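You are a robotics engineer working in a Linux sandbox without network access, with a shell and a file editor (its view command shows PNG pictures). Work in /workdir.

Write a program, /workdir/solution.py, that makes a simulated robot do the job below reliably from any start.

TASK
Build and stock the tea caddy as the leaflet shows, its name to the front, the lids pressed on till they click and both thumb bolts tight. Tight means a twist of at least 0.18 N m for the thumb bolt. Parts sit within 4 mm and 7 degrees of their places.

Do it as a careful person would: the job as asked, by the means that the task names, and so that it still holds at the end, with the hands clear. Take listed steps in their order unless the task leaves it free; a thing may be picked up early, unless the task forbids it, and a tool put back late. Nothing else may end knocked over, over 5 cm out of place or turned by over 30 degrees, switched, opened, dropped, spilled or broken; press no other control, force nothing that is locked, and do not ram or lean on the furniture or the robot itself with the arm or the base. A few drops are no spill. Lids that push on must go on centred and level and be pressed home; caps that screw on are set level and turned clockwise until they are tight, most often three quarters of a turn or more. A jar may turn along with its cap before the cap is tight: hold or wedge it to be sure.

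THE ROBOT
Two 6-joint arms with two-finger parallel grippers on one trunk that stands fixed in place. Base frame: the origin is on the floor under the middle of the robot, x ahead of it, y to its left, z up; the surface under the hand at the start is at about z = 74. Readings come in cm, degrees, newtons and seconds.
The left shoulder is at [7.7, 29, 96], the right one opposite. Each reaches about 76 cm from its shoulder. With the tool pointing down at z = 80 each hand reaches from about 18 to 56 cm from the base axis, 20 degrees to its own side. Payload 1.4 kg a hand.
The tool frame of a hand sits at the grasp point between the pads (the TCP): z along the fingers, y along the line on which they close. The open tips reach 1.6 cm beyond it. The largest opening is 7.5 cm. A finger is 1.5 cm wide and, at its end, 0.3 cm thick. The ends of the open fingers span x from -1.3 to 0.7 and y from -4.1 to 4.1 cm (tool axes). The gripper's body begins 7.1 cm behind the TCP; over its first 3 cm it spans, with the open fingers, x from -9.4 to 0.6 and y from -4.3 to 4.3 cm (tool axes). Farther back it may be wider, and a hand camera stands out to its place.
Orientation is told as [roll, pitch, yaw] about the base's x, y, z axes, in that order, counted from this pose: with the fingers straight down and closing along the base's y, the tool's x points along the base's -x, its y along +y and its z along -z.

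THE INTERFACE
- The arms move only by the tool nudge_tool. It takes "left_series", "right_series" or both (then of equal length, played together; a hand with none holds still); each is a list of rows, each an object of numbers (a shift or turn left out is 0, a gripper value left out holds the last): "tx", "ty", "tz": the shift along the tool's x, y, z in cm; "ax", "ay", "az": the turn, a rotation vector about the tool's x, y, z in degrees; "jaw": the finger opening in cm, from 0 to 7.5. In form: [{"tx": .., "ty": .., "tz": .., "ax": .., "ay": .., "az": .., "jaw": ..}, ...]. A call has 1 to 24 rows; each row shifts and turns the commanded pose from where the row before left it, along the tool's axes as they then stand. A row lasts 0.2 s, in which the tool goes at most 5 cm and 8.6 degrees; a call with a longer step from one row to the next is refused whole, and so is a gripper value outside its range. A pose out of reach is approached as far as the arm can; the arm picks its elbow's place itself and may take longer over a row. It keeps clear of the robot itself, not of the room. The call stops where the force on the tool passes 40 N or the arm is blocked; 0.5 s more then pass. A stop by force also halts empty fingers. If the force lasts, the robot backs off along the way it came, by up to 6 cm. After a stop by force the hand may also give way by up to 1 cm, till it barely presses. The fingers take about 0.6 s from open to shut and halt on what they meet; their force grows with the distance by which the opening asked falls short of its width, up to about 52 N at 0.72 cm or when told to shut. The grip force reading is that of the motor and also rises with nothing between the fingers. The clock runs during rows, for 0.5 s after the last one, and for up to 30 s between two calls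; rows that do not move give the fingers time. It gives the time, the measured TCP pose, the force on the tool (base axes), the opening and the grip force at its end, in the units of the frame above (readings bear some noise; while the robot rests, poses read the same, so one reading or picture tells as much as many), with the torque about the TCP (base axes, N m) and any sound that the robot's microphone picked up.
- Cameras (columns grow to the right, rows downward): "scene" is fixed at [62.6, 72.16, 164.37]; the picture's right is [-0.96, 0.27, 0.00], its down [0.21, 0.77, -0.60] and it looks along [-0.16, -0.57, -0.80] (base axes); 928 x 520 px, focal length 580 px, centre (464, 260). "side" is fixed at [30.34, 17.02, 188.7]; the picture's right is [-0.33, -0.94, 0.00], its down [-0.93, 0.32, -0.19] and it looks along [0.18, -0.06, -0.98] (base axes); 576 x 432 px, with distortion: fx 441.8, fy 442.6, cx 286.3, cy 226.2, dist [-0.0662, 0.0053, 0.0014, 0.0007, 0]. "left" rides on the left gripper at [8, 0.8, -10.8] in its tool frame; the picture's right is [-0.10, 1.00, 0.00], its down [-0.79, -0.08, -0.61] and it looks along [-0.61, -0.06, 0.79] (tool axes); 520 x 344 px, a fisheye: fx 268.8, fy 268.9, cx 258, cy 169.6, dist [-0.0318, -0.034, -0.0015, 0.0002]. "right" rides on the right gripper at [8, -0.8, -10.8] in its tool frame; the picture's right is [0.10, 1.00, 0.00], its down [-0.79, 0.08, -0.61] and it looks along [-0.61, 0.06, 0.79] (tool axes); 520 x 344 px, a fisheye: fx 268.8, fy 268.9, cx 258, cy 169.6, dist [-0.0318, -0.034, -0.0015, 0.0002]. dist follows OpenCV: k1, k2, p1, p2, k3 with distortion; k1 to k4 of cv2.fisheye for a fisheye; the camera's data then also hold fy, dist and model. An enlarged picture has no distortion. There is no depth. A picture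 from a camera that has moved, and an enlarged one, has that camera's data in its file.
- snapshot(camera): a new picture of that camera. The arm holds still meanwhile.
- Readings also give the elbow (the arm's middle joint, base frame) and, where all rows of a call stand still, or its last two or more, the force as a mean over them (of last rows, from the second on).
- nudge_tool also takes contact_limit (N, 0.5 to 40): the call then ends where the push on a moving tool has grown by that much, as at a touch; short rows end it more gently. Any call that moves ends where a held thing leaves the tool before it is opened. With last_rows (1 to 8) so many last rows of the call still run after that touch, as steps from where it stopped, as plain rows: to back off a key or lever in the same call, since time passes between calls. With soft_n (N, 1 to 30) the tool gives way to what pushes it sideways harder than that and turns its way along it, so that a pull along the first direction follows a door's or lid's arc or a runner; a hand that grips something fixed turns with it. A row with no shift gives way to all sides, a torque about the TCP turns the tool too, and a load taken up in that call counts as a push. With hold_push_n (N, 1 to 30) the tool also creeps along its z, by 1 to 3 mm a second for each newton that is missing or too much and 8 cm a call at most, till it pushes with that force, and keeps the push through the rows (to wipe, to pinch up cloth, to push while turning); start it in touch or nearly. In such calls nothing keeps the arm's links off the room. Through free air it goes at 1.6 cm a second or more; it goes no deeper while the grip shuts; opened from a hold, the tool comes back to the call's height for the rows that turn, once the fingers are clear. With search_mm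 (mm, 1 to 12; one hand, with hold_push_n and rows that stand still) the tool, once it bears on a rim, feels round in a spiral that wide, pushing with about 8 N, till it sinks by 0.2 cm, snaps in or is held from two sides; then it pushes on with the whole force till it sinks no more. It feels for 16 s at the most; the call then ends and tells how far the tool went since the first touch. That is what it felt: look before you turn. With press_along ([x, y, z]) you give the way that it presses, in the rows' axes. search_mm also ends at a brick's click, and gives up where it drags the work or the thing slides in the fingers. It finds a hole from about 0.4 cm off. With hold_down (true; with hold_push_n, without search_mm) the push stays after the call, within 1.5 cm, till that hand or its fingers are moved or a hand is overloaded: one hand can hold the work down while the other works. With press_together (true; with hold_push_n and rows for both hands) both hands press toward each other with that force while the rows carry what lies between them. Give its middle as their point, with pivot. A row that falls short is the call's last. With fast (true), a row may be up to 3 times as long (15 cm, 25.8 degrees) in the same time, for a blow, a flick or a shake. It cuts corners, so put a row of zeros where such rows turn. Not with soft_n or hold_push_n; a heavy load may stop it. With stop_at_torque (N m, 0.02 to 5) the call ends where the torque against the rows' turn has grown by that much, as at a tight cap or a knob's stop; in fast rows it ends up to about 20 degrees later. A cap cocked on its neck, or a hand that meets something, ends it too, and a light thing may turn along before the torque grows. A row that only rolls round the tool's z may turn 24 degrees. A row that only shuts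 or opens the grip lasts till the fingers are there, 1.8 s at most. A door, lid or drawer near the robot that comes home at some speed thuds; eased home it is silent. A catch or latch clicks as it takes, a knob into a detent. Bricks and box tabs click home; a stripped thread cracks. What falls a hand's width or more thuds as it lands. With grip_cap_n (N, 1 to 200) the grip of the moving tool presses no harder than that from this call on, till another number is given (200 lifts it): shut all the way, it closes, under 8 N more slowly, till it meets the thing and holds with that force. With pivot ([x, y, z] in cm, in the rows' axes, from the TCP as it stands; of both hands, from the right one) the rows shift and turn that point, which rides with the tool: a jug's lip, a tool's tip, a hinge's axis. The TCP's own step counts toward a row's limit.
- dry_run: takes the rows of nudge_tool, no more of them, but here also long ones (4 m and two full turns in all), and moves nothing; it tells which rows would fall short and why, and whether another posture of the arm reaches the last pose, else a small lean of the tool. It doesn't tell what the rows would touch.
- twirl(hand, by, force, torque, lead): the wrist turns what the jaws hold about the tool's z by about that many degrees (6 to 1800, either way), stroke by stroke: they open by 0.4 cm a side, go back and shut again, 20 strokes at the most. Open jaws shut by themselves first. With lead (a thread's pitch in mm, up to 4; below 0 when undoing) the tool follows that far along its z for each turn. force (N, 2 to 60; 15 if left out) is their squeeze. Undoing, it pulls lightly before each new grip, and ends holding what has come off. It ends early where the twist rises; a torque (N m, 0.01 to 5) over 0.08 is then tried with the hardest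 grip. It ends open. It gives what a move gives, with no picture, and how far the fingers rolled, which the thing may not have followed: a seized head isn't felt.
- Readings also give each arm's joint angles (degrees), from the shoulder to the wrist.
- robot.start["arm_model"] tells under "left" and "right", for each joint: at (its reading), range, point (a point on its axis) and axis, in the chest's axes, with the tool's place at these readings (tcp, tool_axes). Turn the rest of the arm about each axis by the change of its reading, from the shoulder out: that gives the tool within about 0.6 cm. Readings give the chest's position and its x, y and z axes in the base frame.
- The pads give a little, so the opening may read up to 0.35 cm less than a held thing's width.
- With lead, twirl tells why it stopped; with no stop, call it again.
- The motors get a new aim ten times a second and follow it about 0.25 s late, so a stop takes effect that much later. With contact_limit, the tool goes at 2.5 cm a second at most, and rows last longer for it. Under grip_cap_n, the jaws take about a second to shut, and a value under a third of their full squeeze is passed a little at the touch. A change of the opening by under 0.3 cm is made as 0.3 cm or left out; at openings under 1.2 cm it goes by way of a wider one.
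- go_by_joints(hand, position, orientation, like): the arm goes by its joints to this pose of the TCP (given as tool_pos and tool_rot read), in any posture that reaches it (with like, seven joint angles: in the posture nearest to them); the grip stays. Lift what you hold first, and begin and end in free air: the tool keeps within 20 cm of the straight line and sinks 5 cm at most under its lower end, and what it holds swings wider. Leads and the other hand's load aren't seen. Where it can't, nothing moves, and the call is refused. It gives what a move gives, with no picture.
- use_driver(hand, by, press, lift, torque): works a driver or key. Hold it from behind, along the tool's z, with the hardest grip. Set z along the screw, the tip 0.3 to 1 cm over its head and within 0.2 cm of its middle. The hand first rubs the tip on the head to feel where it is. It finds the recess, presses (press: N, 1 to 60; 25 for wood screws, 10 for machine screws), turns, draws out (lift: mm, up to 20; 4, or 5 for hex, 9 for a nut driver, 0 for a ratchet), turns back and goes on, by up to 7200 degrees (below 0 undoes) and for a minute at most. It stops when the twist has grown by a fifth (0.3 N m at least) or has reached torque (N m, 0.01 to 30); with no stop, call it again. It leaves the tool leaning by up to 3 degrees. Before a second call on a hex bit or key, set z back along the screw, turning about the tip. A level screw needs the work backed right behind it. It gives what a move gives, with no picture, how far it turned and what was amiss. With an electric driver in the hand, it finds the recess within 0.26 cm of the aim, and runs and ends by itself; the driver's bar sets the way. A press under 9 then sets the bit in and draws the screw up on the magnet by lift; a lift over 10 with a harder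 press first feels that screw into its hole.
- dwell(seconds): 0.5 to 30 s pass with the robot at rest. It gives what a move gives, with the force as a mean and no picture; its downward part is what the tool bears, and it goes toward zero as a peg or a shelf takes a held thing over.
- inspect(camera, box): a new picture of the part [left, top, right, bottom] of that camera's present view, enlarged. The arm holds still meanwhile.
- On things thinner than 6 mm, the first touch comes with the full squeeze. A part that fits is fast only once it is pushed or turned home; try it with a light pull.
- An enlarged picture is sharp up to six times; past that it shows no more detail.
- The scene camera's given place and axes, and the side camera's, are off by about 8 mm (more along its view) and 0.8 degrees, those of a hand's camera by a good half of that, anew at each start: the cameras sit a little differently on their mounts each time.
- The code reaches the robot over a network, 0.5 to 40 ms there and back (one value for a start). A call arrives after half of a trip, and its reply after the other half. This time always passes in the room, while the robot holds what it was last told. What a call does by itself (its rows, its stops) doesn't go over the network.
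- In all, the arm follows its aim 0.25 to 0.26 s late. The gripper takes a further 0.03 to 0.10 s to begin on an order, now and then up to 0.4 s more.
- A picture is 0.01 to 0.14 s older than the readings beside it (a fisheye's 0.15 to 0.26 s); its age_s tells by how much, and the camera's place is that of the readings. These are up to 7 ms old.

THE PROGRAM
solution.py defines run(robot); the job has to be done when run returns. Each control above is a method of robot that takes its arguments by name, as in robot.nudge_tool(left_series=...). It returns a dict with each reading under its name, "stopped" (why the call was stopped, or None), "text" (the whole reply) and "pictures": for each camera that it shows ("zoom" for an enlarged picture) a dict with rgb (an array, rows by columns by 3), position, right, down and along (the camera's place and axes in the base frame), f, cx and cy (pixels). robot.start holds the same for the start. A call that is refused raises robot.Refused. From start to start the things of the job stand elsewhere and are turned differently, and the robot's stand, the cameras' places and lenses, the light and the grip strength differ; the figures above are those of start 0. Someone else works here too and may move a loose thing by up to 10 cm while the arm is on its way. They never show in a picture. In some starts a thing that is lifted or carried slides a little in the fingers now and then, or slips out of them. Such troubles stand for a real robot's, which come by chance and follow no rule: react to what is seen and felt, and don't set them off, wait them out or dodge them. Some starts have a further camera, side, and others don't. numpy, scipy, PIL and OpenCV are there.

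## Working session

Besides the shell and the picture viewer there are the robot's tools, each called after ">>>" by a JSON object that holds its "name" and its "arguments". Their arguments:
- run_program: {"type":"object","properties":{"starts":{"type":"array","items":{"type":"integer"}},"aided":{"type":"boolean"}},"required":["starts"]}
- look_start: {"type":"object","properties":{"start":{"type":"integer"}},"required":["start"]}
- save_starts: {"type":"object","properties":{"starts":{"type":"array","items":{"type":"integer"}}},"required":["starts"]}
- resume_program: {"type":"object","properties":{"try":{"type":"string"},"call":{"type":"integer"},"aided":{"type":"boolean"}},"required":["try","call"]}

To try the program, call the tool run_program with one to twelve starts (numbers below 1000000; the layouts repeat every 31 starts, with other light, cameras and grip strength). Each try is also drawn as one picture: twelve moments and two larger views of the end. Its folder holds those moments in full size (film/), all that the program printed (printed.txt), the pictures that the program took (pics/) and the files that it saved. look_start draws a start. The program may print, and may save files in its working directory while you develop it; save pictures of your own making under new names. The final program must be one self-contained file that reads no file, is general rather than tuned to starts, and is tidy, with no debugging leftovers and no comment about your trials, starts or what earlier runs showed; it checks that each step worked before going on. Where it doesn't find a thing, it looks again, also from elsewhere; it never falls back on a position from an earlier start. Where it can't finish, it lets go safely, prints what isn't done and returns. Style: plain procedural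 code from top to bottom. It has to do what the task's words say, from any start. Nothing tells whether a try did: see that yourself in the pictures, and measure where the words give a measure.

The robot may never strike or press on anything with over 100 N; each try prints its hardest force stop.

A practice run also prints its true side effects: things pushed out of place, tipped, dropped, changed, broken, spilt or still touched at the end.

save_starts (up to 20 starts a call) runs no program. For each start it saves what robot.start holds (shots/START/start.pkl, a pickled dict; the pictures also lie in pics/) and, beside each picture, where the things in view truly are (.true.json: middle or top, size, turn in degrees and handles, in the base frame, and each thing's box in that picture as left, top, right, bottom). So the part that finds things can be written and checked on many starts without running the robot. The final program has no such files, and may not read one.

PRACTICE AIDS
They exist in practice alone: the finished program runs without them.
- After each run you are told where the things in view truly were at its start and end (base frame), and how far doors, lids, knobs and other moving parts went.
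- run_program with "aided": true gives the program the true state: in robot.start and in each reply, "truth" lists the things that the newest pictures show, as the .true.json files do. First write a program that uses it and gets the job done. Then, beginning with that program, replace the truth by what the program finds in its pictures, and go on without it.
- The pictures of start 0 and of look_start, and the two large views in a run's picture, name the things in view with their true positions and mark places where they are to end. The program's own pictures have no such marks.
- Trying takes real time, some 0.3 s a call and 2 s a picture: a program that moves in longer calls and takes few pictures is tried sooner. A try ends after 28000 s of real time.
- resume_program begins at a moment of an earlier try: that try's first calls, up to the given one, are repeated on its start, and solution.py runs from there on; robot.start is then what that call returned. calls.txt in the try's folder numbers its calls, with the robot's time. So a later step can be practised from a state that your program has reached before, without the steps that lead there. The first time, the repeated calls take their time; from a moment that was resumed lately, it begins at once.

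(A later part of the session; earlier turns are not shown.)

```bash
cd /workdir; cat src/e_motion.py src/f_find.py
```

```text
# ---------------------------------------------------------------- moving the arms

# How far each joint's command has to lead before friction lets the joint follow.
FRICTION = np.array([0.22, 0.85, 0.52, 0.35, 0.36, 0.3])


class Dropped(Exception):
    """The held thing has left the fingers."""


def grips(hand, thing):
    """Whether the fingers stand as far apart as the thing is wide where they are to hold it."""
    return max(hand["width"] - 0.5, 0.08) < hand["opening"] < hand["width"] + (0.8 if thing["kind"] == "tray" else 0.4)


def nudge(hand, rows, **options):
    """Plays rows on one hand. False if the arm was stopped or fell short."""
    reply = call("nudge_tool", **{hand["side"] + "_series": rows}, **options)
    stopped = reply["stopped"] or "out of reach" in reply["text"]
    if stopped or "hold_push_n" in options:
        hand.update(aim=hand["on"]["read"], adrift=True)
    if hand["holds"] and not grips(hand, hand["holds"]):
        raise Dropped
    return not stopped


def rows_through(start, poses, pace):
    rows = []
    for pose in poses:
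        step = between(start, pose)
        count = int(max(1, np.ceil(norm(step[:3]) / 4.9), np.ceil(norm(step[3:]) / 8.4 / pace)))
        for i in range(count):
            shift = rot(step[3:] * i / count).T @ step[:3]
            rows.append(dict(zip(("tx", "ty", "tz", "ax", "ay", "az"), map(float, np.r_[shift, step[3:]] / count))))
        start = pose
    return rows


def send(hand, poses, jaw=None, **options):
    """Commands the poses, a row each. False if the arm was stopped or fell short."""
    rows = rows_through(hand["aim"], poses, 3 if options.get("fast") else 1)
    if jaw is not None:
        rows[0]["jaw"] = float(np.clip(jaw, 0, 7.5))
    hand["aim"] = poses[-1]
    return all(nudge(hand, rows[first:first + 24], **options) for first in range(0, len(rows), 24))


def drive(hand, path, touching=False, jaw=None, repeats=2, **options):
    """Takes the hand through these true poses, leading each joint by its friction. False if it doesn't get there.

    Unless it is touching something, where the joints come to rest also tells where the command really lies.
    """
    side, arm = hand["side"], hand["on"]
    q = start = arm["q"]
    way, poses = np.zeros(6), []
    for T in path:
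        target = joints_for(hand, T)
        # Where the elbow can't stretch any farther, the hand is to fall short rather than sink.
        target = np.clip(target + max(LOWEST[2] - target[2], 0) * np.array([0, -0.5, 1, -0.5, 0, 0]), LOWEST, HIGHEST)
        moving = np.abs(target - q) > 0.08
        way, q = np.where(moving, np.sign(target - q), way), np.where(moving, target, q)
        poses.append(forward(np.clip(q + way * FRICTION, LOWEST - 0.9, HIGHEST + 0.9), side))
    if not send(hand, poses + poses[-1:], jaw, **options):
        return False
    if touching:
        return True
    miss = (forward(q, side) - arm["read"])[:3, 3]
    far = norm(miss) > 0.9
    if far and unit(miss) @ STATE["reply"][side + "_ft_force"] < -9:
        return False
    trust = 0.9 if far or hand["adrift"] else 0.7 if norm(q - start) > 15 else 0.45
    hand.update(aim=forward(inverse(hand["aim"], side) + trust * (arm["q"] - q), side), adrift=far)
    if far and repeats:
        return drive(hand, line(hand["T"], path[-1]), repeats=repeats - 1)
    return norm((hand["T"] - path[-1])[:3, 3]) < 1.5


def line(A, B, step=1.0, turn=4.0):
    """Poses on the straight way from A to B."""
    motion = between(A, B)
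    count = int(max(1, np.ceil(norm(motion[:3]) / step), np.ceil(norm(motion[3:]) / turn)))
    return [A @ screw(motion * (i + 1) / count) for i in range(count)]


def settle(hand, T, points=((0, 0, 0),), within=0.08, tries=4):
    """Corrects the hand till these points (in its frame) are where they would be with the hand at T.

    False if something keeps it from there.
    """
    for _ in range(tries):
        if norm((carry(hand["T"], points) - carry(T, points)) * [1, 1, 0.4]).max() < within:
            break
        if not drive(hand, line(hand["T"], T)):
            return False
    return True


def press(hand, force, rows=3, **options):
    """Pushes straight down with this force."""
    nudge(hand, [{"tz": 0.0}] * rows, hold_push_n=force, press_along=(-hand["T"][2, :3]).tolist(), **options)


def set_jaw(hand, opening, **options):
    send(hand, [hand["aim"]], opening, **options)


def swing(hand, A, B, step=3.5):
    """Poses from A to B on an arc round the arm's foot, easing in and out."""
    foot, ends = FOOT * [1, SIDE[hand["side"]], 0], []
    for T in (A, B):
        out, (yaw, tilt, roll) = T[:3, 3] - foot, tool_angles(T)
        ends.append(np.array([norm(out[:2]), heading(out), out[2], wrap(yaw - heading(out)), tilt, roll]))
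    change = ends[1] - ends[0]
    length = norm([change[0], np.radians(change[1]) * max(ends[0][0], ends[1][0]), change[2]])
    count = int(max(length / step, norm([change[1] + change[3], change[4], change[5]]) / 6.5)) + 3
    speed = np.minimum(np.minimum(np.arange(count), np.arange(count)[::-1]) + 0.6, 2)
    poses = []
    for part in np.cumsum(speed) / speed.sum():
        radius, turn, z, yaw, tilt, roll = ends[0] + part * change
        poses.append(tool(foot + rot([0, 0, turn]) @ [radius, 0, z], turn + yaw, tilt, roll))
    return poses


# ---------------------------------------------------------------- finding things

GRID_STEP = 0.8
GRID = np.stack(np.meshgrid(np.arange(12, 92, GRID_STEP), np.arange(-72, 76, GRID_STEP), [TABLE], indexing="ij"),
                -1)[:, :, 0]


def likeness(a, b):
    """How alike two colours are (0 to 1), going more by hue than by brightness."""
    d = np.log(np.asarray(a) + 0.06) - np.log(np.asarray(b) + 0.06)
    return np.exp(-0.5 * (((d[..., 0] - d[..., 1]) / 0.17) ** 2 + ((d[..., 2] - d[..., 1]) / 0.27) ** 2
                          + (d.mean(-1) / 0.45) ** 2))


def with_riders(thing):
    return [thing] + [rider for other in STATE["things"] if other["on"] is thing for rider in with_riders(other)]


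def is_held(thing):
    return thing["on"] is not None and thing["on"]["kind"] == "hand"


def base_of(thing):
    """The thing that this one stands in, or itself."""
    return base_of(thing["on"]) if thing["on"] and not is_held(thing) else thing


def corners_of(thing, grow=0.0):
    model = thing["shape"]
    return carry(thing["T"], list(itertools.product(*zip(model["low"] - grow, model["high"] + grow))))


def middle_of(thing):
    return carry(thing["T"], thing["shape"]["middle"])


def has_fallen(thing):
    return thing["on"] is None and lean(thing["T"]) > 25


def lying_poses(thing):
    """The poses, over a level surface, in which a thing lies when it has fallen over."""
    points = surface(thing["shape"])[:, :3]
    return [frame(-UP * (points @ rot(turn)[2]).min(), rot(turn)) for turn in LYING.get(thing["kind"], ())]


def colour_fit(view, group, scene):
    """How well the picture has the things' colours, how well the table's round them, and how much of them shows."""
    eye = view["camera"]["T"][:3, 3]
    corners = np.vstack([corners_of(thing, 1.2) for thing in group])
    low, high = corners.min(0), corners.max(0)
    P = low + (high - low) * np.random.default_rng(0).random((900, 3))
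    uv, rays = project(view, P), unit(P - eye)
    paint, owner = render(group + scene, eye, rays)
    like = likeness(sample(view["image"], uv[None])[0], paint)
    usable = in_picture(view, uv) & np.isfinite(like)
    on_it, round_it = usable & (owner >= 0) & (owner < len(group)), usable & (owner < 0)
    whole = cast(group, eye, rays)[1] >= 0
    return (like[on_it].sum() / max(on_it.sum(), 1), (like[round_it].sum() + 1) / (round_it.sum() + 1),
            on_it.sum() / max(whole.sum(), 1))


def patch_of(thing, rest):
    """The middle and the size of the patch of colour that a thing makes when it rests in this pose."""
    model = thing["shape"]
    if lean(rest):
        corners = carry(rest, model["solids"][0]["corners"])
        return corners.mean(0), np.ptp(corners, axis=0)
    middle = {"stand": (0, 5.5, 0.75), "sugar": (0, 0, 1)}.get(thing["kind"], (0, 0, 0.4))
    return middle * np.array([1, 1, model["high"][2]]), model["high"] - model["low"]


def patches(view, thing, rest, scene, near):
    """Places on the table where the picture has a patch of the thing's colour and size, with the patch's heading."""
    model, eye = thing["shape"], view["camera"]["T"][:3, 3]
    middle, size = patch_of(thing, rest)
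    white = thing["kind"] == "sugar"
    P = GRID + UP * middle[2]
    uv = project(view, P)
    image = sample(view["image"], uv)
    free = in_picture(view, uv) & (norm(GRID - near[0]) < near[1] + size[0] if near else True)
    paint, owner = render(scene, eye, unit(P[free] - eye))
    free[free] = (owner < 0) | (likeness(image[free], paint) < 0.3) & (lean(rest) > 0)
    like = (free * likeness(image, 0.85 * np.array(COLOUR[model["solids"][0]["colour"]]))).astype(np.float32)
    if white:
        # On the white table this carton stands out only by its bright top.
        level = cv2.morphologyEx(image.mean(-1), cv2.MORPH_CLOSE, np.ones((3, 3)))
        ring = cv2.dilate(level, cv2.circle(np.zeros((15, 15), np.uint8), (7, 7), 7, 1))
        like *= np.clip((level - cv2.blur(ring, (3, 3))) / 0.15 + 0.2, 0, 1)
    half = int((size[:2].max() / 2 + 4.5) / GRID_STEP)
    offsets = GRID_STEP * np.stack(np.meshgrid(*[np.arange(-half, half + 1)] * 2, [0], indexing="ij"), -1)[:, :, 0]
    yaws = np.arange(0, 180, 10) if size[0] > 1.5 * size[1] else [0]
    scores = []
    for yaw in yaws:
        beyond = (np.abs(offsets @ rot([0, 0, yaw])) - size / 2).max(-1)
        core, rim = beyond < 0.3, (beyond > 2.5) & (beyond < 4.2)
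        scores.append(cv2.filter2D(like, -1, (core / core.sum() - rim / rim.sum()).astype(np.float32)))
    best, spots = np.max(scores, axis=0), []
    while len(spots) < (8 if white else 5) and best.max() > 0.07:
        at = np.unravel_index(best.argmax(), best.shape)
        spots.append((GRID[at], yaws[np.argmax([score[at] for score in scores])] if len(yaws) > 1 else None))
        best[norm(GRID - GRID[at]) < max(4, 0.4 * size[0])] = 0
    return spots


def guesses(view, thing, rest, scene, near):
    """Poses at which the edges of the thing, resting so, roughly show in the view, with a score for each."""
    found_poses, eye, middle = [], view["camera"]["T"][:3, 3], patch_of(thing, rest)[0]
    symmetry = 360 if lean(rest) else thing["shape"]["symmetry"]
    members = [(inv(thing["T"]) @ rider["T"], rider["shape"]) for rider in with_riders(thing)]
    shifts = np.array([(x, y, 0) for x in np.arange(-3.6, 3.7, 0.6) for y in np.arange(-3.6, 3.7, 0.6)])
    spots = patches(view, thing, rest, scene, near)
    for spot, yaw in list(spots) if lean(rest) else ():
        # What has fallen may lie on the thing that shows behind it.
        ray = unit(spot + middle[2] * UP - eye)
        height = (eye + ray * cast(scene, eye, ray[None])[0])[2] - TABLE
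        spots += [(spot + ray * height / ray[2], yaw)] if 0.5 < height < RIM + 0.5 else []
    for spot, yaw in spots:
        blur = int(np.clip(round(0.3 * view["focal"][0] / norm(spot - eye)), 1, 5))
        tried = []
        for turn in np.arange(0, max(symmetry, 1), 15) if yaw is None else yaw + np.array([-5, 0, 5]):
            T = spin(turn, spot) @ frame(middle * [-1, -1, 0]) @ rest
            group = [dict(T=T @ local, shape=model) for local, model in members]
            found = edges(view, group, group + scene)
            amount = found["weight"].sum()
            if amount > 2:
                found = thinned(found, 70)
                score = agreement(view, found, edge_points(group, found) + shifts[:, None], blur)
                tried.append((score.max(), amount, frame(shifts[score.argmax()]) @ T))
        tried.sort(key=lambda guess: -guess[0] * guess[1] ** 0.5)
        found_poses += [(score, T) for score, _, T in tried[:2 if symmetry == 360 else 1]]
    return found_poses


def try_pose(thing, T, view, scene):
    """Fits the thing to the view from about T. Gives how much the picture then looks like it (0 to 1)."""
    group = with_riders(thing)
    doubt = [1, 1, 0.5, 6, 6, 7] if lean(T) > 25 else sliding(1.0, 6 if thing["shape"]["symmetry"] else 0)
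    put(thing, T, None, doubt, frame(carry(T, thing["shape"]["middle"])))
    seek([view], group, group + scene)
    tally = fit([view], group, group + scene, (4, 3))
    colour, table, shown = colour_fit(view, group, scene)
    return support(tally) * min(colour / 0.45, 1) * min(table / 0.55, 1) * min(shown / 0.7, 1)


def find(thing, views):
    """Looks for a thing: where it was, round there, and lying down; or anywhere if it is new. True if it is found."""
    group = with_riders(thing)
    scene, before, place = whole_scene(group), remember(), thing["T"][:3, 3]
    best, after = 0.72, None
    if thing["known"] and views:
        view = max(views, key=lambda view: edges(view, group, group + scene)["weight"].sum())
        if try_pose(thing, thing["T"], view, scene) > 0.62:
            after = remember()
        recall(before)
    searches = [([np.eye(4)], (place, 13)), (lying_poses(thing), (place, 30))]
    for rests, near in searches if thing["known"] else [([np.eye(4)], None)]:
        ranked = [(*guess, view) for view in views for rest in rests if not after
                  for guess in guesses(view, thing, rest, scene, near)]
        for _, T, view in sorted(ranked, key=lambda guess: -guess[0])[:4]:
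            thing["sunk"] = 0
            score = try_pose(thing, T, view, scene)
            if score > best:
                best, after = score, remember()
            recall(before)
            if best > 0.85:
                break
    if after:
        recall(after)
        for member in group:
            member.update(known=True, lost=False)
    return bool(after)


def backdrop(but=()):
    """The things that stand where they were last seen."""
    return [thing for thing in known(but) if not base_of(thing)["lost"] and base_of(thing)["on"] is None]


def register(view, but=()):
    """Fits the standing things to a new view, and marks those that are gone. False if the view would not fit."""
    things, scene, before, camera = backdrop(but), whole_scene(), remember(), view["camera"]
    if not things:
        return False
    tries = []
    for nudged in (False, True) if camera["on"]["on"] else (False,):
        for thing in things:
            if thing["on"] is None:
                loosen(thing, sliding(0.05, 0.2) * (8 if nudged else 1 if camera["on"]["on"] else 0))
        if nudged:
            loosen(camera["on"]["on"], 2 * LOOK_DOUBT)
        seek([view], things, scene)
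        tally = fit([view], things, scene)
        tries.append((support(tally) - 0.08 * nudged, tally, remember()))
        recall(before)
        if support(tally) > 0.7:
            break
    score, tally, after = max(tries, key=FIRST)
    if tally[1, ..., 0].sum() < 10 or score < 0.48:
        return False
    recall(after)
    camera["placed"] = True
    for thing, borne, due in zip(things, *tally[:, 0, :, 0]):
        if thing["on"] is None and due > 10 and borne < 0.25 * due:
            thing["lost"] = True
    return True


def calibrate_camera(hand, views):
    """Finds where a hand's camera sits from the outline of the open fingers in its pictures."""
    fingers = [new_body("fingers", np.eye(4), hand, shape=finger_shape(hand["opening"]))]
    before, tries = remember(), []
    for view in views:
        seek([view], fingers, fingers)
        tries.append((support(fit(views, fingers, fingers, (4, 3, 3))), remember()))
        recall(before)
    score, after = max(tries, key=FIRST)
    recall(after)
    return score
```

```bash
cd /workdir; cat src/g_plan.py src/h_look.py
```

```text
# ---------------------------------------------------------------- planning grips and routes

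# For each part: its width between the fingers, how low on it the fingertips go, and the places along it to hold.
GRIPS = {"long divider": (0.5, 1.1, (0, -3, 3, -6, 6, -9, 9)), "short divider": (0.5, 1.1, (-2.6, 2.6, -3.4, 3.4)),
         "lid": (1.8, 1.3, (0,)), "post": (2.2, 7.2, (0,)), "bar": (3.4, 0.45, (0, -3, 3, -6, 6)),
         "bolt": (2.6, BOLT_LENGTH + 0.2, (0,)), **{kind: (5.1, 3.1, (0, -1.2)) for kind in CARTONS},
         **{kind: (5.1, 5.4, (0,)) for kind in TINS + ("beaker",)}, "tray": (1.1, FLOOR + 0.5, (0,))}
# Where a square grip has no room: how far aside, aslant and askew the hand may come, for the fingers to right the part.
ODD_GRIPS = {"bar": [(0.7 * i, -slant * i, 0) for slant in (0, 6, 11) for i in (-1, 1)],
             **{kind: [(0, 0, skew) for skew in (-10, 10, -18, 18)] for kind in CARTONS}}
# For parts that have fallen over: their width, the axis along which the fingers close, how far the fingertips go past
# the places to hold, and these places, which leave the top free.
LYING_GRIPS = {"long divider": (2.8, 2, 0.12, [(x, 0, 1.4) for x in (-3.5, 3.5, -8.5, 8.5)]),
               "short divider": (2.8, 2, 0.12, [(x, 0, 1.4) for x in (-3.5, 3.5)]),
               "bar": (2.0, 2, 0.85, [(x, 0, 1) for x in (-3, 3)]), "post": (2.2, 1, 0.7, [(0, 0, 2.5), (0, 0, 4.5)]),
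               "bolt": (0.5, 1, 0.6, [(0, 0, 7.5)]), "lid": (5.1, 1, 0.5, [(0, 0, 0.8)]),
               **{kind: (5.1, 1, 0.85, [(0, 0, 2.0)]) for kind in TINS + ("beaker",)}}
PAD = np.array([-0.2, 0, 0.8])
HOVER, ARM_RADIUS = 0.7, 3.3
MEETING = (42, 0, 99)
SIGHT_LINE = np.c_[np.linspace((8, 0, -10.8), (1.5, 0, 1.5), 12), np.full(12, 0.5)]


def grip_pose(tilt, along, tips):
    """The hand's pose in a part's frame."""
    G = tool((along, 0, 0), 0, tilt) @ frame(-PAD)
    return raised(G, tips - carry(G, [p for s in FINGER[:4] for p in finger_section(s, 0, 1)])[:, 2].min())


def is_stock(thing):
    return thing["kind"] in CARTONS + TINS + ("beaker",)


def wide_opening(width):
    return min(width + 2.4, 7.5)


def loose_opening(width):
    return max(width + 0.6, 1.6)


def grip_depth(thing):
    """How far the fingertips go down past a standing thing's top."""
    return thing["shape"]["high"][2] - GRIPS[thing["kind"]][1]


@functools.lru_cache(64)
def gripper_points(opening):
    """Points on the gripper, each with the room that it needs round it."""
    points = []
    for z in np.r_[1.65:-3.2:-0.45, -3.2:-6.4:-1.0]:
        back, front, thick = [np.interp(-z, [-s[0] for s in FINGER], [s[i] for s in FINGER]) for i in (1, 2, 3)]
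        room = 0.08 + 0.06 * (1.65 - z)
        for part in np.linspace(0, 1, int((front - back) / (0.4 + room)) + 2):
            points += [(back + part * (front - back), sign * (opening / 2 + y), z, room)
                       for sign in (-1, 1) for y in (0, 0.3 + part * (thick - 0.3))]
    points += [(x, y, z, 1.0) for x in np.linspace(-9.4, 0.6, 7) for y in np.linspace(-4.3, 4.3, 6) for z in (-7.1, -9)]
    points += [(x, y, z, 2.4) for x, z in ((8, -10.8), (8, -12.5), (4, -12.5)) for y in (-0.8, 0.8)]
    return np.array(points + [(-4.4, 0, -14, 4.8), (-4.4, 0, -18, 5.5)])


def clearance(poses, points, scene):
    """The least room, up to 2.5 cm, between the points (carried through the poses) and the table or the things."""
    P, room = np.vstack([carry(T, points[:, :3]) for T in poses]), np.tile(points[:, 3], len(poses))
    least = min(2.5, (P[:, 2] - TABLE - room).min())
    for thing in scene:
        Q, model = carry(inv(thing["T"]), P), thing["shape"]
        near = np.maximum(model["low"] - Q, Q - model["high"]).max(1) - room < least
        for solid in model["solids"] if near.any() else ():
            gap = (Q[near] @ solid["normals"].T - solid["limits"]).max(1)
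            if solid["radius"]:
                gap = np.maximum(gap, norm(Q[near, :2] - solid["centre"]) - solid["radius"])
            least = min(least, (gap - room[near]).min())
    return least


def strain(hand, T):
    """How awkward a pose is for the arm; infinite if it is out of reach or nearly so."""
    q = joints_for(hand, T)
    room = np.minimum(q - LOWEST, HIGHEST - q) * [1, 1, 0.45, 1, 1, 1]
    return (4 / room ** 1.5).sum() * 3 + abs(q[5]) / 300 if room.min() > 3 else np.inf


def arm_line(hand, T):
    """Points along an arm, from its shoulder to its fingertips, with the hand at T: a row for each link."""
    points = np.r_[linkage(joints_for(hand, T))[0] * [1, SIDE[hand["side"]], 1], [T[:3, 3]]]
    return np.linspace(points[:-1], points[1:], 8, axis=1)


def stance(hand, poses, rise, opening, scene, way=UP):
    """The best of these hand poses to come down on from rise above (or from another way), with its cost."""
    options = [(strain(hand, T), T) for T in poses]
    options = [(max(cost, strain(hand, raised(T, rise, way))), T) for cost, T in options if cost < np.inf]
    points, best = gripper_points(opening), (np.inf, None)
    for cost, T in sorted(options, key=FIRST):
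        if cost >= best[0]:
            break
        # The arm shuns the plate by its readings, which differ from where it really is.
        shunned = dict(PLATE, T=T @ inv(forward(joints_for(hand, T), hand["side"])))
        if (clearance([raised(T, 2, way)], SIGHT_LINE, [PLATE]) > 0
                and clearance([raised(T, step, way) for step in (0, 1, 2.5, rise)], points, scene + [shunned]) > 0):
            room = clearance([np.eye(4)], np.c_[arm_line(hand, T)[1:3].reshape(-1, 3), [ARM_RADIUS] * 16], scene)
            cost += max(0, 1.5 - room) if room > 0 else np.inf
            cost += 0.6 * max(0, 1 - clearance([raised(T, 2, way)], points, scene))
            cost += max(0, 0.7 - clearance([T], points[points[:, 2] < -3], [PLATE, shunned]))
            best = min(best, (cost, T), key=FIRST)
    return best


def seat_pose(seat):
    return seat["on"]["T"] @ seat["local"] if seat["on"] else seat["local"]


def alike(thing, T):
    """The poses that come to the same for this thing."""
    return [T @ spin(turn) for turn in range(0, 360, thing["shape"]["symmetry"] or 15)]


def nearby(T, but):
    return [thing for thing in known(but) if np.min(norm(corners_of(thing) - T[:3, 3])) < 34]


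def pick_stance(hand, thing, T, sunk, G):
    return stance(hand, [pose @ G for pose in alike(thing, T)], max(sunk, grip_depth(thing)) + 1.5,
                  wide_opening(GRIPS[thing["kind"]][0]), nearby(T, [thing]) + [dict(T=T, shape=thing["shape"])])


def place_stance(hand, thing, T, sunk, G):
    """Like stance, but it may let go of a part a little early where the fingers have no room; gives that too."""
    for early in (0, 0.6, 1.2, 1.7) if sunk > 2 and is_stock(thing) else (0,):
        cost, H = stance(hand, [raised(pose, early) @ G for pose in alike(thing, T)], sunk + HOVER + 1 - early,
                         loose_opening(GRIPS[thing["kind"]][0]), nearby(T, [thing]))
        if H is not None:
            return cost + 0.5 * early, H, early
    return np.inf, None, 0


def like_failed(H, failed):
    """What a hand's pose costs for being like those of moves that have failed."""
    return sum(np.exp(-norm(between(H, move["H"]) / np.repeat([3, 15], 3))) for move in failed)


def new_move(cost, hand, thing, T, H, end):
    """A move: the hand is to grip the thing (then at T) at H, coming from its top, and to let go at end."""
    return dict(cost=cost, hand=hand, thing=thing, H=H, G=inv(T) @ H, end=end, way=UP,
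                width=GRIPS[thing["kind"]][0], depth=grip_depth(thing))


def plan_move(thing, start, end, failed=()):
    """The cheapest way to take a thing in one go from start to end, each a (pose, depth)."""
    width, tips, places = GRIPS[thing["kind"]]
    best = dict(cost=np.inf)
    grips = sorted((abs(tilt - 10) / 35 + abs(along) / (2 if width > 5 else 9), tilt, along)
                   for tilt in range(-30, 70, 5) for along in places)
    for (cost, tilt, along), hand in itertools.product(grips, STATE["hands"].values()):
        foot = FOOT * [1, SIDE[hand["side"]], 1]
        if cost >= best["cost"] or max(norm((T[:3, 3] - foot)[:2]) for T, _ in (start, end)) > 74 + abs(along):
            continue
        G, placing = grip_pose(tilt, along, tips), None
        for aside, slant, skew in [(0, 0, 0)] + ODD_GRIPS.get(thing["kind"], []):
            odd = frame((0, aside, tips + 0.045 * abs(slant)), rot([slant, 0, skew])) @ frame(-tips * UP)
            total = cost + abs(aside) / 4 + abs(slant) / 20 + abs(skew) / 15
            taking, H = pick_stance(hand, thing, *start, odd @ G) if total < best["cost"] else (np.inf, None)
            if total + taking < best["cost"]:
                placing = placing or place_stance(hand, thing, *end, G)
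                total += taking + placing[0] + like_failed(H, failed)
                if total < best["cost"]:
                    best = new_move(total, hand, thing, start[0], H, placing[1])
    return best


def plan_hand_over(giver, thing, G, seats, failed=()):
    """How the other hand can take over a thing held at G, from its top, for the first of these seats that it can fill.

    The move also has the seat, and the pose in which the giver offers the thing.
    """
    taker, (width, tips, places) = STATE["hands"][OTHER[giver["side"]]], GRIPS[thing["kind"]]
    offers = [tool(MEETING, yaw, tilt, roll) for yaw, tilt, roll in itertools.product(
        range(-120, 121, 20), range(-60, 76, 22), range(-75, 76, 25))]
    offers = [(strain(giver, H) + lean(H @ inv(G)) / 50, H) for H in offers]
    offers = sorted((offer for offer in offers if offer[0] < np.inf), key=FIRST)[:60:2]
    body, best = gripper_points(7.5)[gripper_points(7.5)[:, 2] < -5], dict(cost=np.inf)
    for seat in seats:
        grips = []
        for tilt, along in itertools.product(range(-20, 55, 10), places):
            grip = grip_pose(tilt, along, tips)
            cost, end, _ = place_stance(taker, thing, seat_pose(seat), seat["sunk"], grip)
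            grips += [(cost + abs(tilt - 10) / 35 + abs(along) / 9, grip, end)] if cost < np.inf else []
        for (offering, offer), (placing, grip, end) in itertools.product(offers, sorted(grips, key=FIRST)[:10]):
            if offering + placing < best["cost"]:
                T = offer @ inv(G)
                scene = arm_bodies(dict(giver, T=offer, on=dict(q=joints_for(giver, offer)),
                                        shape=gripper_shape(LYING_GRIPS[thing["kind"]][0] + 1)))
                cost, H = stance(taker, [pose @ grip for pose in alike(thing, T)], grip_depth(thing) + 4,
                                 wide_opening(width), scene, T[:3, 2])
                if H is not None:
                    cost += offering + placing + 2.5 - clearance([H], body, scene) + 3 * like_failed(H, failed)
                    move = dict(new_move(cost, taker, thing, T, H, end), way=T[:3, 2], offer=offer, seat=seat)
                    best = min(best, move, key=lambda move: move["cost"])
        if best["cost"] < np.inf:
            break
    return best


def plan_fetch(thing, seats, failed):
    """How to pick up a thing that has fallen over, so that the other hand can take it for one of these seats."""
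    width, axis, past, places = LYING_GRIPS[thing["kind"]]
    across, scene, options = thing["T"][:3, axis], nearby(thing["T"], [thing]), []
    along = unit(np.cross(across, UP))
    for hand, place, flip in itertools.product(STATE["hands"].values(), places, (0, 180)):
        T, stances = frame(carry(thing["T"], place), np.c_[along, across, np.cross(along, across)]), []
        for skew, roll, tilt in itertools.product((0, -15, 15), (0, -20, 20) if is_stock(thing) else (0,),
                                                  range(-20, 60, 10)):
            H = T @ spin(flip + skew) @ frame(R=rot([roll, 0, 0])) @ grip_pose(tilt, 0, -past)
            cost = abs(tilt - 10) / 35 + abs(skew) / 10 + abs(roll) / 25 + like_failed(H, failed)
            stances.append((cost + stance(hand, [H], 5, wide_opening(width), scene)[0], hand, H))
        options += [option for option in [min(stances, key=FIRST)] if option[0] < np.inf]
    best = dict(cost=np.inf)
    for cost, hand, H in sorted(options, key=FIRST)[:4]:
        onward = plan_hand_over(hand, thing, inv(thing["T"]) @ H, seats)
        if onward["cost"] < np.inf:
            cost += onward["cost"] / 2 + (onward["seat"] is not seats[0])
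            move = dict(new_move(cost, hand, thing, thing["T"], H, onward["offer"]), seat=onward["seat"], choices=seats,
                        width=width, depth=corners_of(thing)[:, 2].max() - H[2, 3] + 1.5)
            best = min(best, move, key=lambda move: move["cost"])
    return best


def free_spots(thing):
    """Free places on the table to put a thing down for the other hand, the handiest first."""
    others = known([thing])
    spots = np.array([(x, y, TABLE) for x in np.arange(STATE["front"] + 3.5, things_of("tray")[0]["T"][0, 3] + 6, 2)
                      for y in np.arange(-36, 37, 2)])
    room = np.full(len(spots), 9.0)
    for other in others:
        Q, model = carry(inv(other["T"]), spots), other["shape"]
        room = np.minimum(room, norm((Q - np.clip(Q, model["low"], model["high"]))[:, :2]))
    far = np.maximum(*[norm((spots - FOOT * [1, sign, 1])[:, :2]) for sign in (-1, 1)])
    merit = room - 0.8 * np.maximum(far - 46, 0) - np.maximum(28 - spots[:, 0], 0)
    merit[room < thing["shape"]["high"][0] + 2.2] = -np.inf
    chosen = []
    while len(chosen) < 6 and merit.max() > -np.inf:
        chosen.append(spots[merit.argmax()])
        merit[norm(spots - chosen[-1]) < 5] = -np.inf
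    return chosen


def within_reach(hand, T, most_x=np.inf):
    """The pose drawn in toward the arm's foot as far as it has to be."""
    inward = unit((FOOT * [1, SIDE[hand["side"]], 1] - T[:3, 3]) * [1, 1, 0])
    for pull in range(30):
        drawn = frame(pull * inward) @ T
        if drawn[0, 3] < most_x and joint_room(joints_for(hand, drawn)) > 2:
            return drawn
    return T


def route(hand, goal):
    """The lowest way to the goal that is clear: up, round in front of the leaflet, and down."""
    held, start = hand["holds"], hand["T"]
    points = gripper_points(hand["opening"])
    if held:
        load = surface(held["shape"], 0.3)
        points = np.r_[points, np.c_[carry(held["local"], load[:, :3]), load[:, 3]]]
    scene = known(with_riders(held) if held else ()) + [STATE["hands"][OTHER[hand["side"]]], PLATE]
    tray = things_of("tray")[0]
    most_x = tray["T"][0, 3] + 9 if tray["known"] else np.inf
    best = (-np.inf, None)
    for height in np.arange(min(start[2, 3], goal[2, 3]), 114, 2):
        above = [raised(T, max(0, height - T[2, 3])) for T in (start, goal)]
        ends = [within_reach(hand, T) for T in above]
        inner = [within_reach(hand, T, most_x) for T in ends]
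        across = (line(ends[0], inner[0], 3) + [within_reach(hand, T, most_x) for T in swing(hand, *inner)]
                  + line(inner[1], ends[1], 3))
        up, down = line(start, ends[0], 2) + ends[:1], ends[1:] + line(ends[1], goal, 2)
        if min(joint_room(joints_for(hand, T)) for T in across) > 0:
            room = min(clearance(ends[:1] + across, points, scene), clearance(up + down, points, scene) + 1.6)
            best = max(best, (room, up + across + down), key=FIRST)
            if room > 1.3:
                break
    return best[1]


# ---------------------------------------------------------------- looking round

# Poses of the left hand (mirrored for the right) from which its camera overlooks the table: place, yaw, tilt.
LOOKOUTS = (((22, 44, 104), 15, 15), ((30, 36, 102), -50, 33), ((33, 17, 98), -15, 5), ((38, 38, 96), 20, 15))
SEARCH_ORDER = ("tray", "bar", "long rack", "short rack", "stand", "creamer", "cocoa", "beaker", "black tea",
                "green tea", "camomile", "coffee", "sugar", "lid", "post", "long divider", "short divider", "bolt")


def lookout(hand, number):
    (x, y, z), yaw, tilt = LOOKOUTS[number]
    return tool((x, y * SIDE[hand["side"]], z), yaw * SIDE[hand["side"]], tilt)


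def travel(hand, goal, jaw=None):
    hand["parked"] = None
    path = route(hand, goal)
    return path is not None and drive(hand, path, jaw=jaw)


def missing(kinds=SEARCH_ORDER):
    return [thing for kind in kinds for thing in things_of(kind)
            if thing["on"] is None and (thing["lost"] or not thing["known"])]


def search(views):
    """Fits the known things to new views, and looks in them for the things that are missing."""
    tray = things_of("tray")[0]
    if not tray["known"] and not find(tray, views):
        return
    views = [view for view in views if register(view)]
    for thing in missing():
        find(thing, views)


def fixed_views():
    return [take_view(name) for name in STATE["cameras"] if name not in SIDE]


def survey(kinds=SEARCH_ORDER, least=1):
    """Looks over the table from the lookouts (at least so many) till no thing of these kinds is missing."""
    hands = [hand for hand in STATE["hands"].values() if not hand["holds"]]
    for count in range(2 * len(LOOKOUTS)):
        views = []
        for hand in hands:
            travel(hand, frame((0, 0, -3 * (count // len(LOOKOUTS)))) @ lookout(hand, count % len(LOOKOUTS)), 7.5)
        for hand in hands:
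            camera = STATE["cameras"][hand["side"]]
            earlier = camera["whole"]
            views.append(take_view(hand["side"]))
            if not camera.get("calibrated"):
                camera["calibrated"] = calibrate_camera(hand, [earlier, views[-1]]) > 0.65
        search(views + (fixed_views() if count < 2 else []))
        if count + 1 >= least and not missing(kinds):
            return True
    return False


def relocate(kinds):
    """Looks for lost things of these kinds, first with the cameras where they are. True if none is left missing."""
    if missing(kinds):
        search([take_view(name) for name in STATE["cameras"]])
    return not missing(kinds) or survey(kinds)


def park(hand, goals=()):
    """Takes a hand out of the other's way to its goals; if there is room, to where its camera watches the tray."""
    mine, other = arm_line(hand, lookout(hand, 1)).reshape(-1, 1, 1, 3), STATE["hands"][OTHER[hand["side"]]]
    number = 1 if all(norm(mine - arm_line(other, raised(T, 6))).min() > 17 for T in goals) else 0
    if hand["parked"] != number and travel(hand, lookout(hand, number), 7.5):
        hand["parked"] = number
        search([take_view(hand["side"])])


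def side_views(hand, focus):
    """Enlarged pictures of these points from the two other cameras that see most of them."""
    scene, ranked = whole_scene(), []
    for name, camera in STATE["cameras"].items():
        eye = camera["T"][:3, 3]
        if name != hand["side"] and camera["placed"] and (name not in SIDE or STATE["hands"][name]["parked"] == 1):
            depth, owner = cast(scene, eye, unit(focus - eye))[:2]
            open_view = (depth > norm(focus - eye) - 4) & in_picture(camera["whole"], project(camera["whole"], focus))
            open_view &= np.array(["rows" in scene[k] and scene[k]["kind"] != "hand" or k < 0 for k in owner])
            if open_view.mean() > 0.3:
                ranked.append((open_view.mean() + 0.1 * (name in SIDE), name, focus[open_view]))
    views = [take_view(name, shown) for _, name, shown in sorted(ranked, key=lambda option: -option[0])[:2]]
    return [view for view in views if view]


def focus_on(thing):
    """Points that fill the room round what shows of a thing; of a held one, round its lower part."""
    corners = corners_of(thing, 1.0)
    focus = corners[0] + np.random.default_rng(0).random((80, 3)) @ (corners[[4, 2, 1]] - corners[0])
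    if is_held(thing):
        focus[:, 2] = np.minimum(focus[:, 2], thing["T"][2, 3] + 5) - 1
    else:
        focus[:, 2] = np.maximum(focus[:, 2], thing["T"][2, 3] + thing["sunk"])
    return focus


def look(hand, thing, doubts, about=None, from_side=False, base=None, jolted=False):
    """Measures a thing (with its base, if given) in new pictures, and gives how well it is borne out.

    Of two doubts about its pose, the wider one is believed only if the pictures then fit well and clearly better;
    more readily if the thing was jolted. A side view that does not agree is left out.
    """
    views, group = [take_view(hand["side"])], [member for member in with_riders(base or thing) if member["known"]]
    if from_side or edges(views[0], group, whole_scene())["weight"].sum() < 20:
        views += side_views(hand, focus_on(thing))
    views = [view for view in views if register(view, group) or view is views[0]]
    own = [member is thing for member in group].index(True)
    scene, before = whole_scene(), remember()
    while True:
        needed = likely = -1
        for doubt in doubts:
            loosen(group[0], doubt, about)
            seek(views, group, scene)
            tally = fit(views, group, scene)
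            borne = min(support(tally), support(tally[:, :, own]) + 0.1 if tally[1, :, own, 0].sum() > 8 else 1)
            each = [support(tally[:, k]) if tally[1, k, :, 0].sum() > 3 else 1 for k in range(len(views))]
            score = (borne + min(borne, min(each) + 0.15)) / 2
            colour = colour_fit(views[0], group, whole_scene(group))[0]
            if score > needed and colour >= likely:
                best, sides, after, likely = borne, each[1:], remember(), 0.7 * colour
                needed = max(score + 0.12, 0.58) if jolted else max(score + 0.2, 0.66)
            recall(before)
            if score > 0.64:
                break
        if min(sides, default=1) > 0.35:
            recall(after)
            return best
        views.pop(1 + int(np.argmin(sides)))
```

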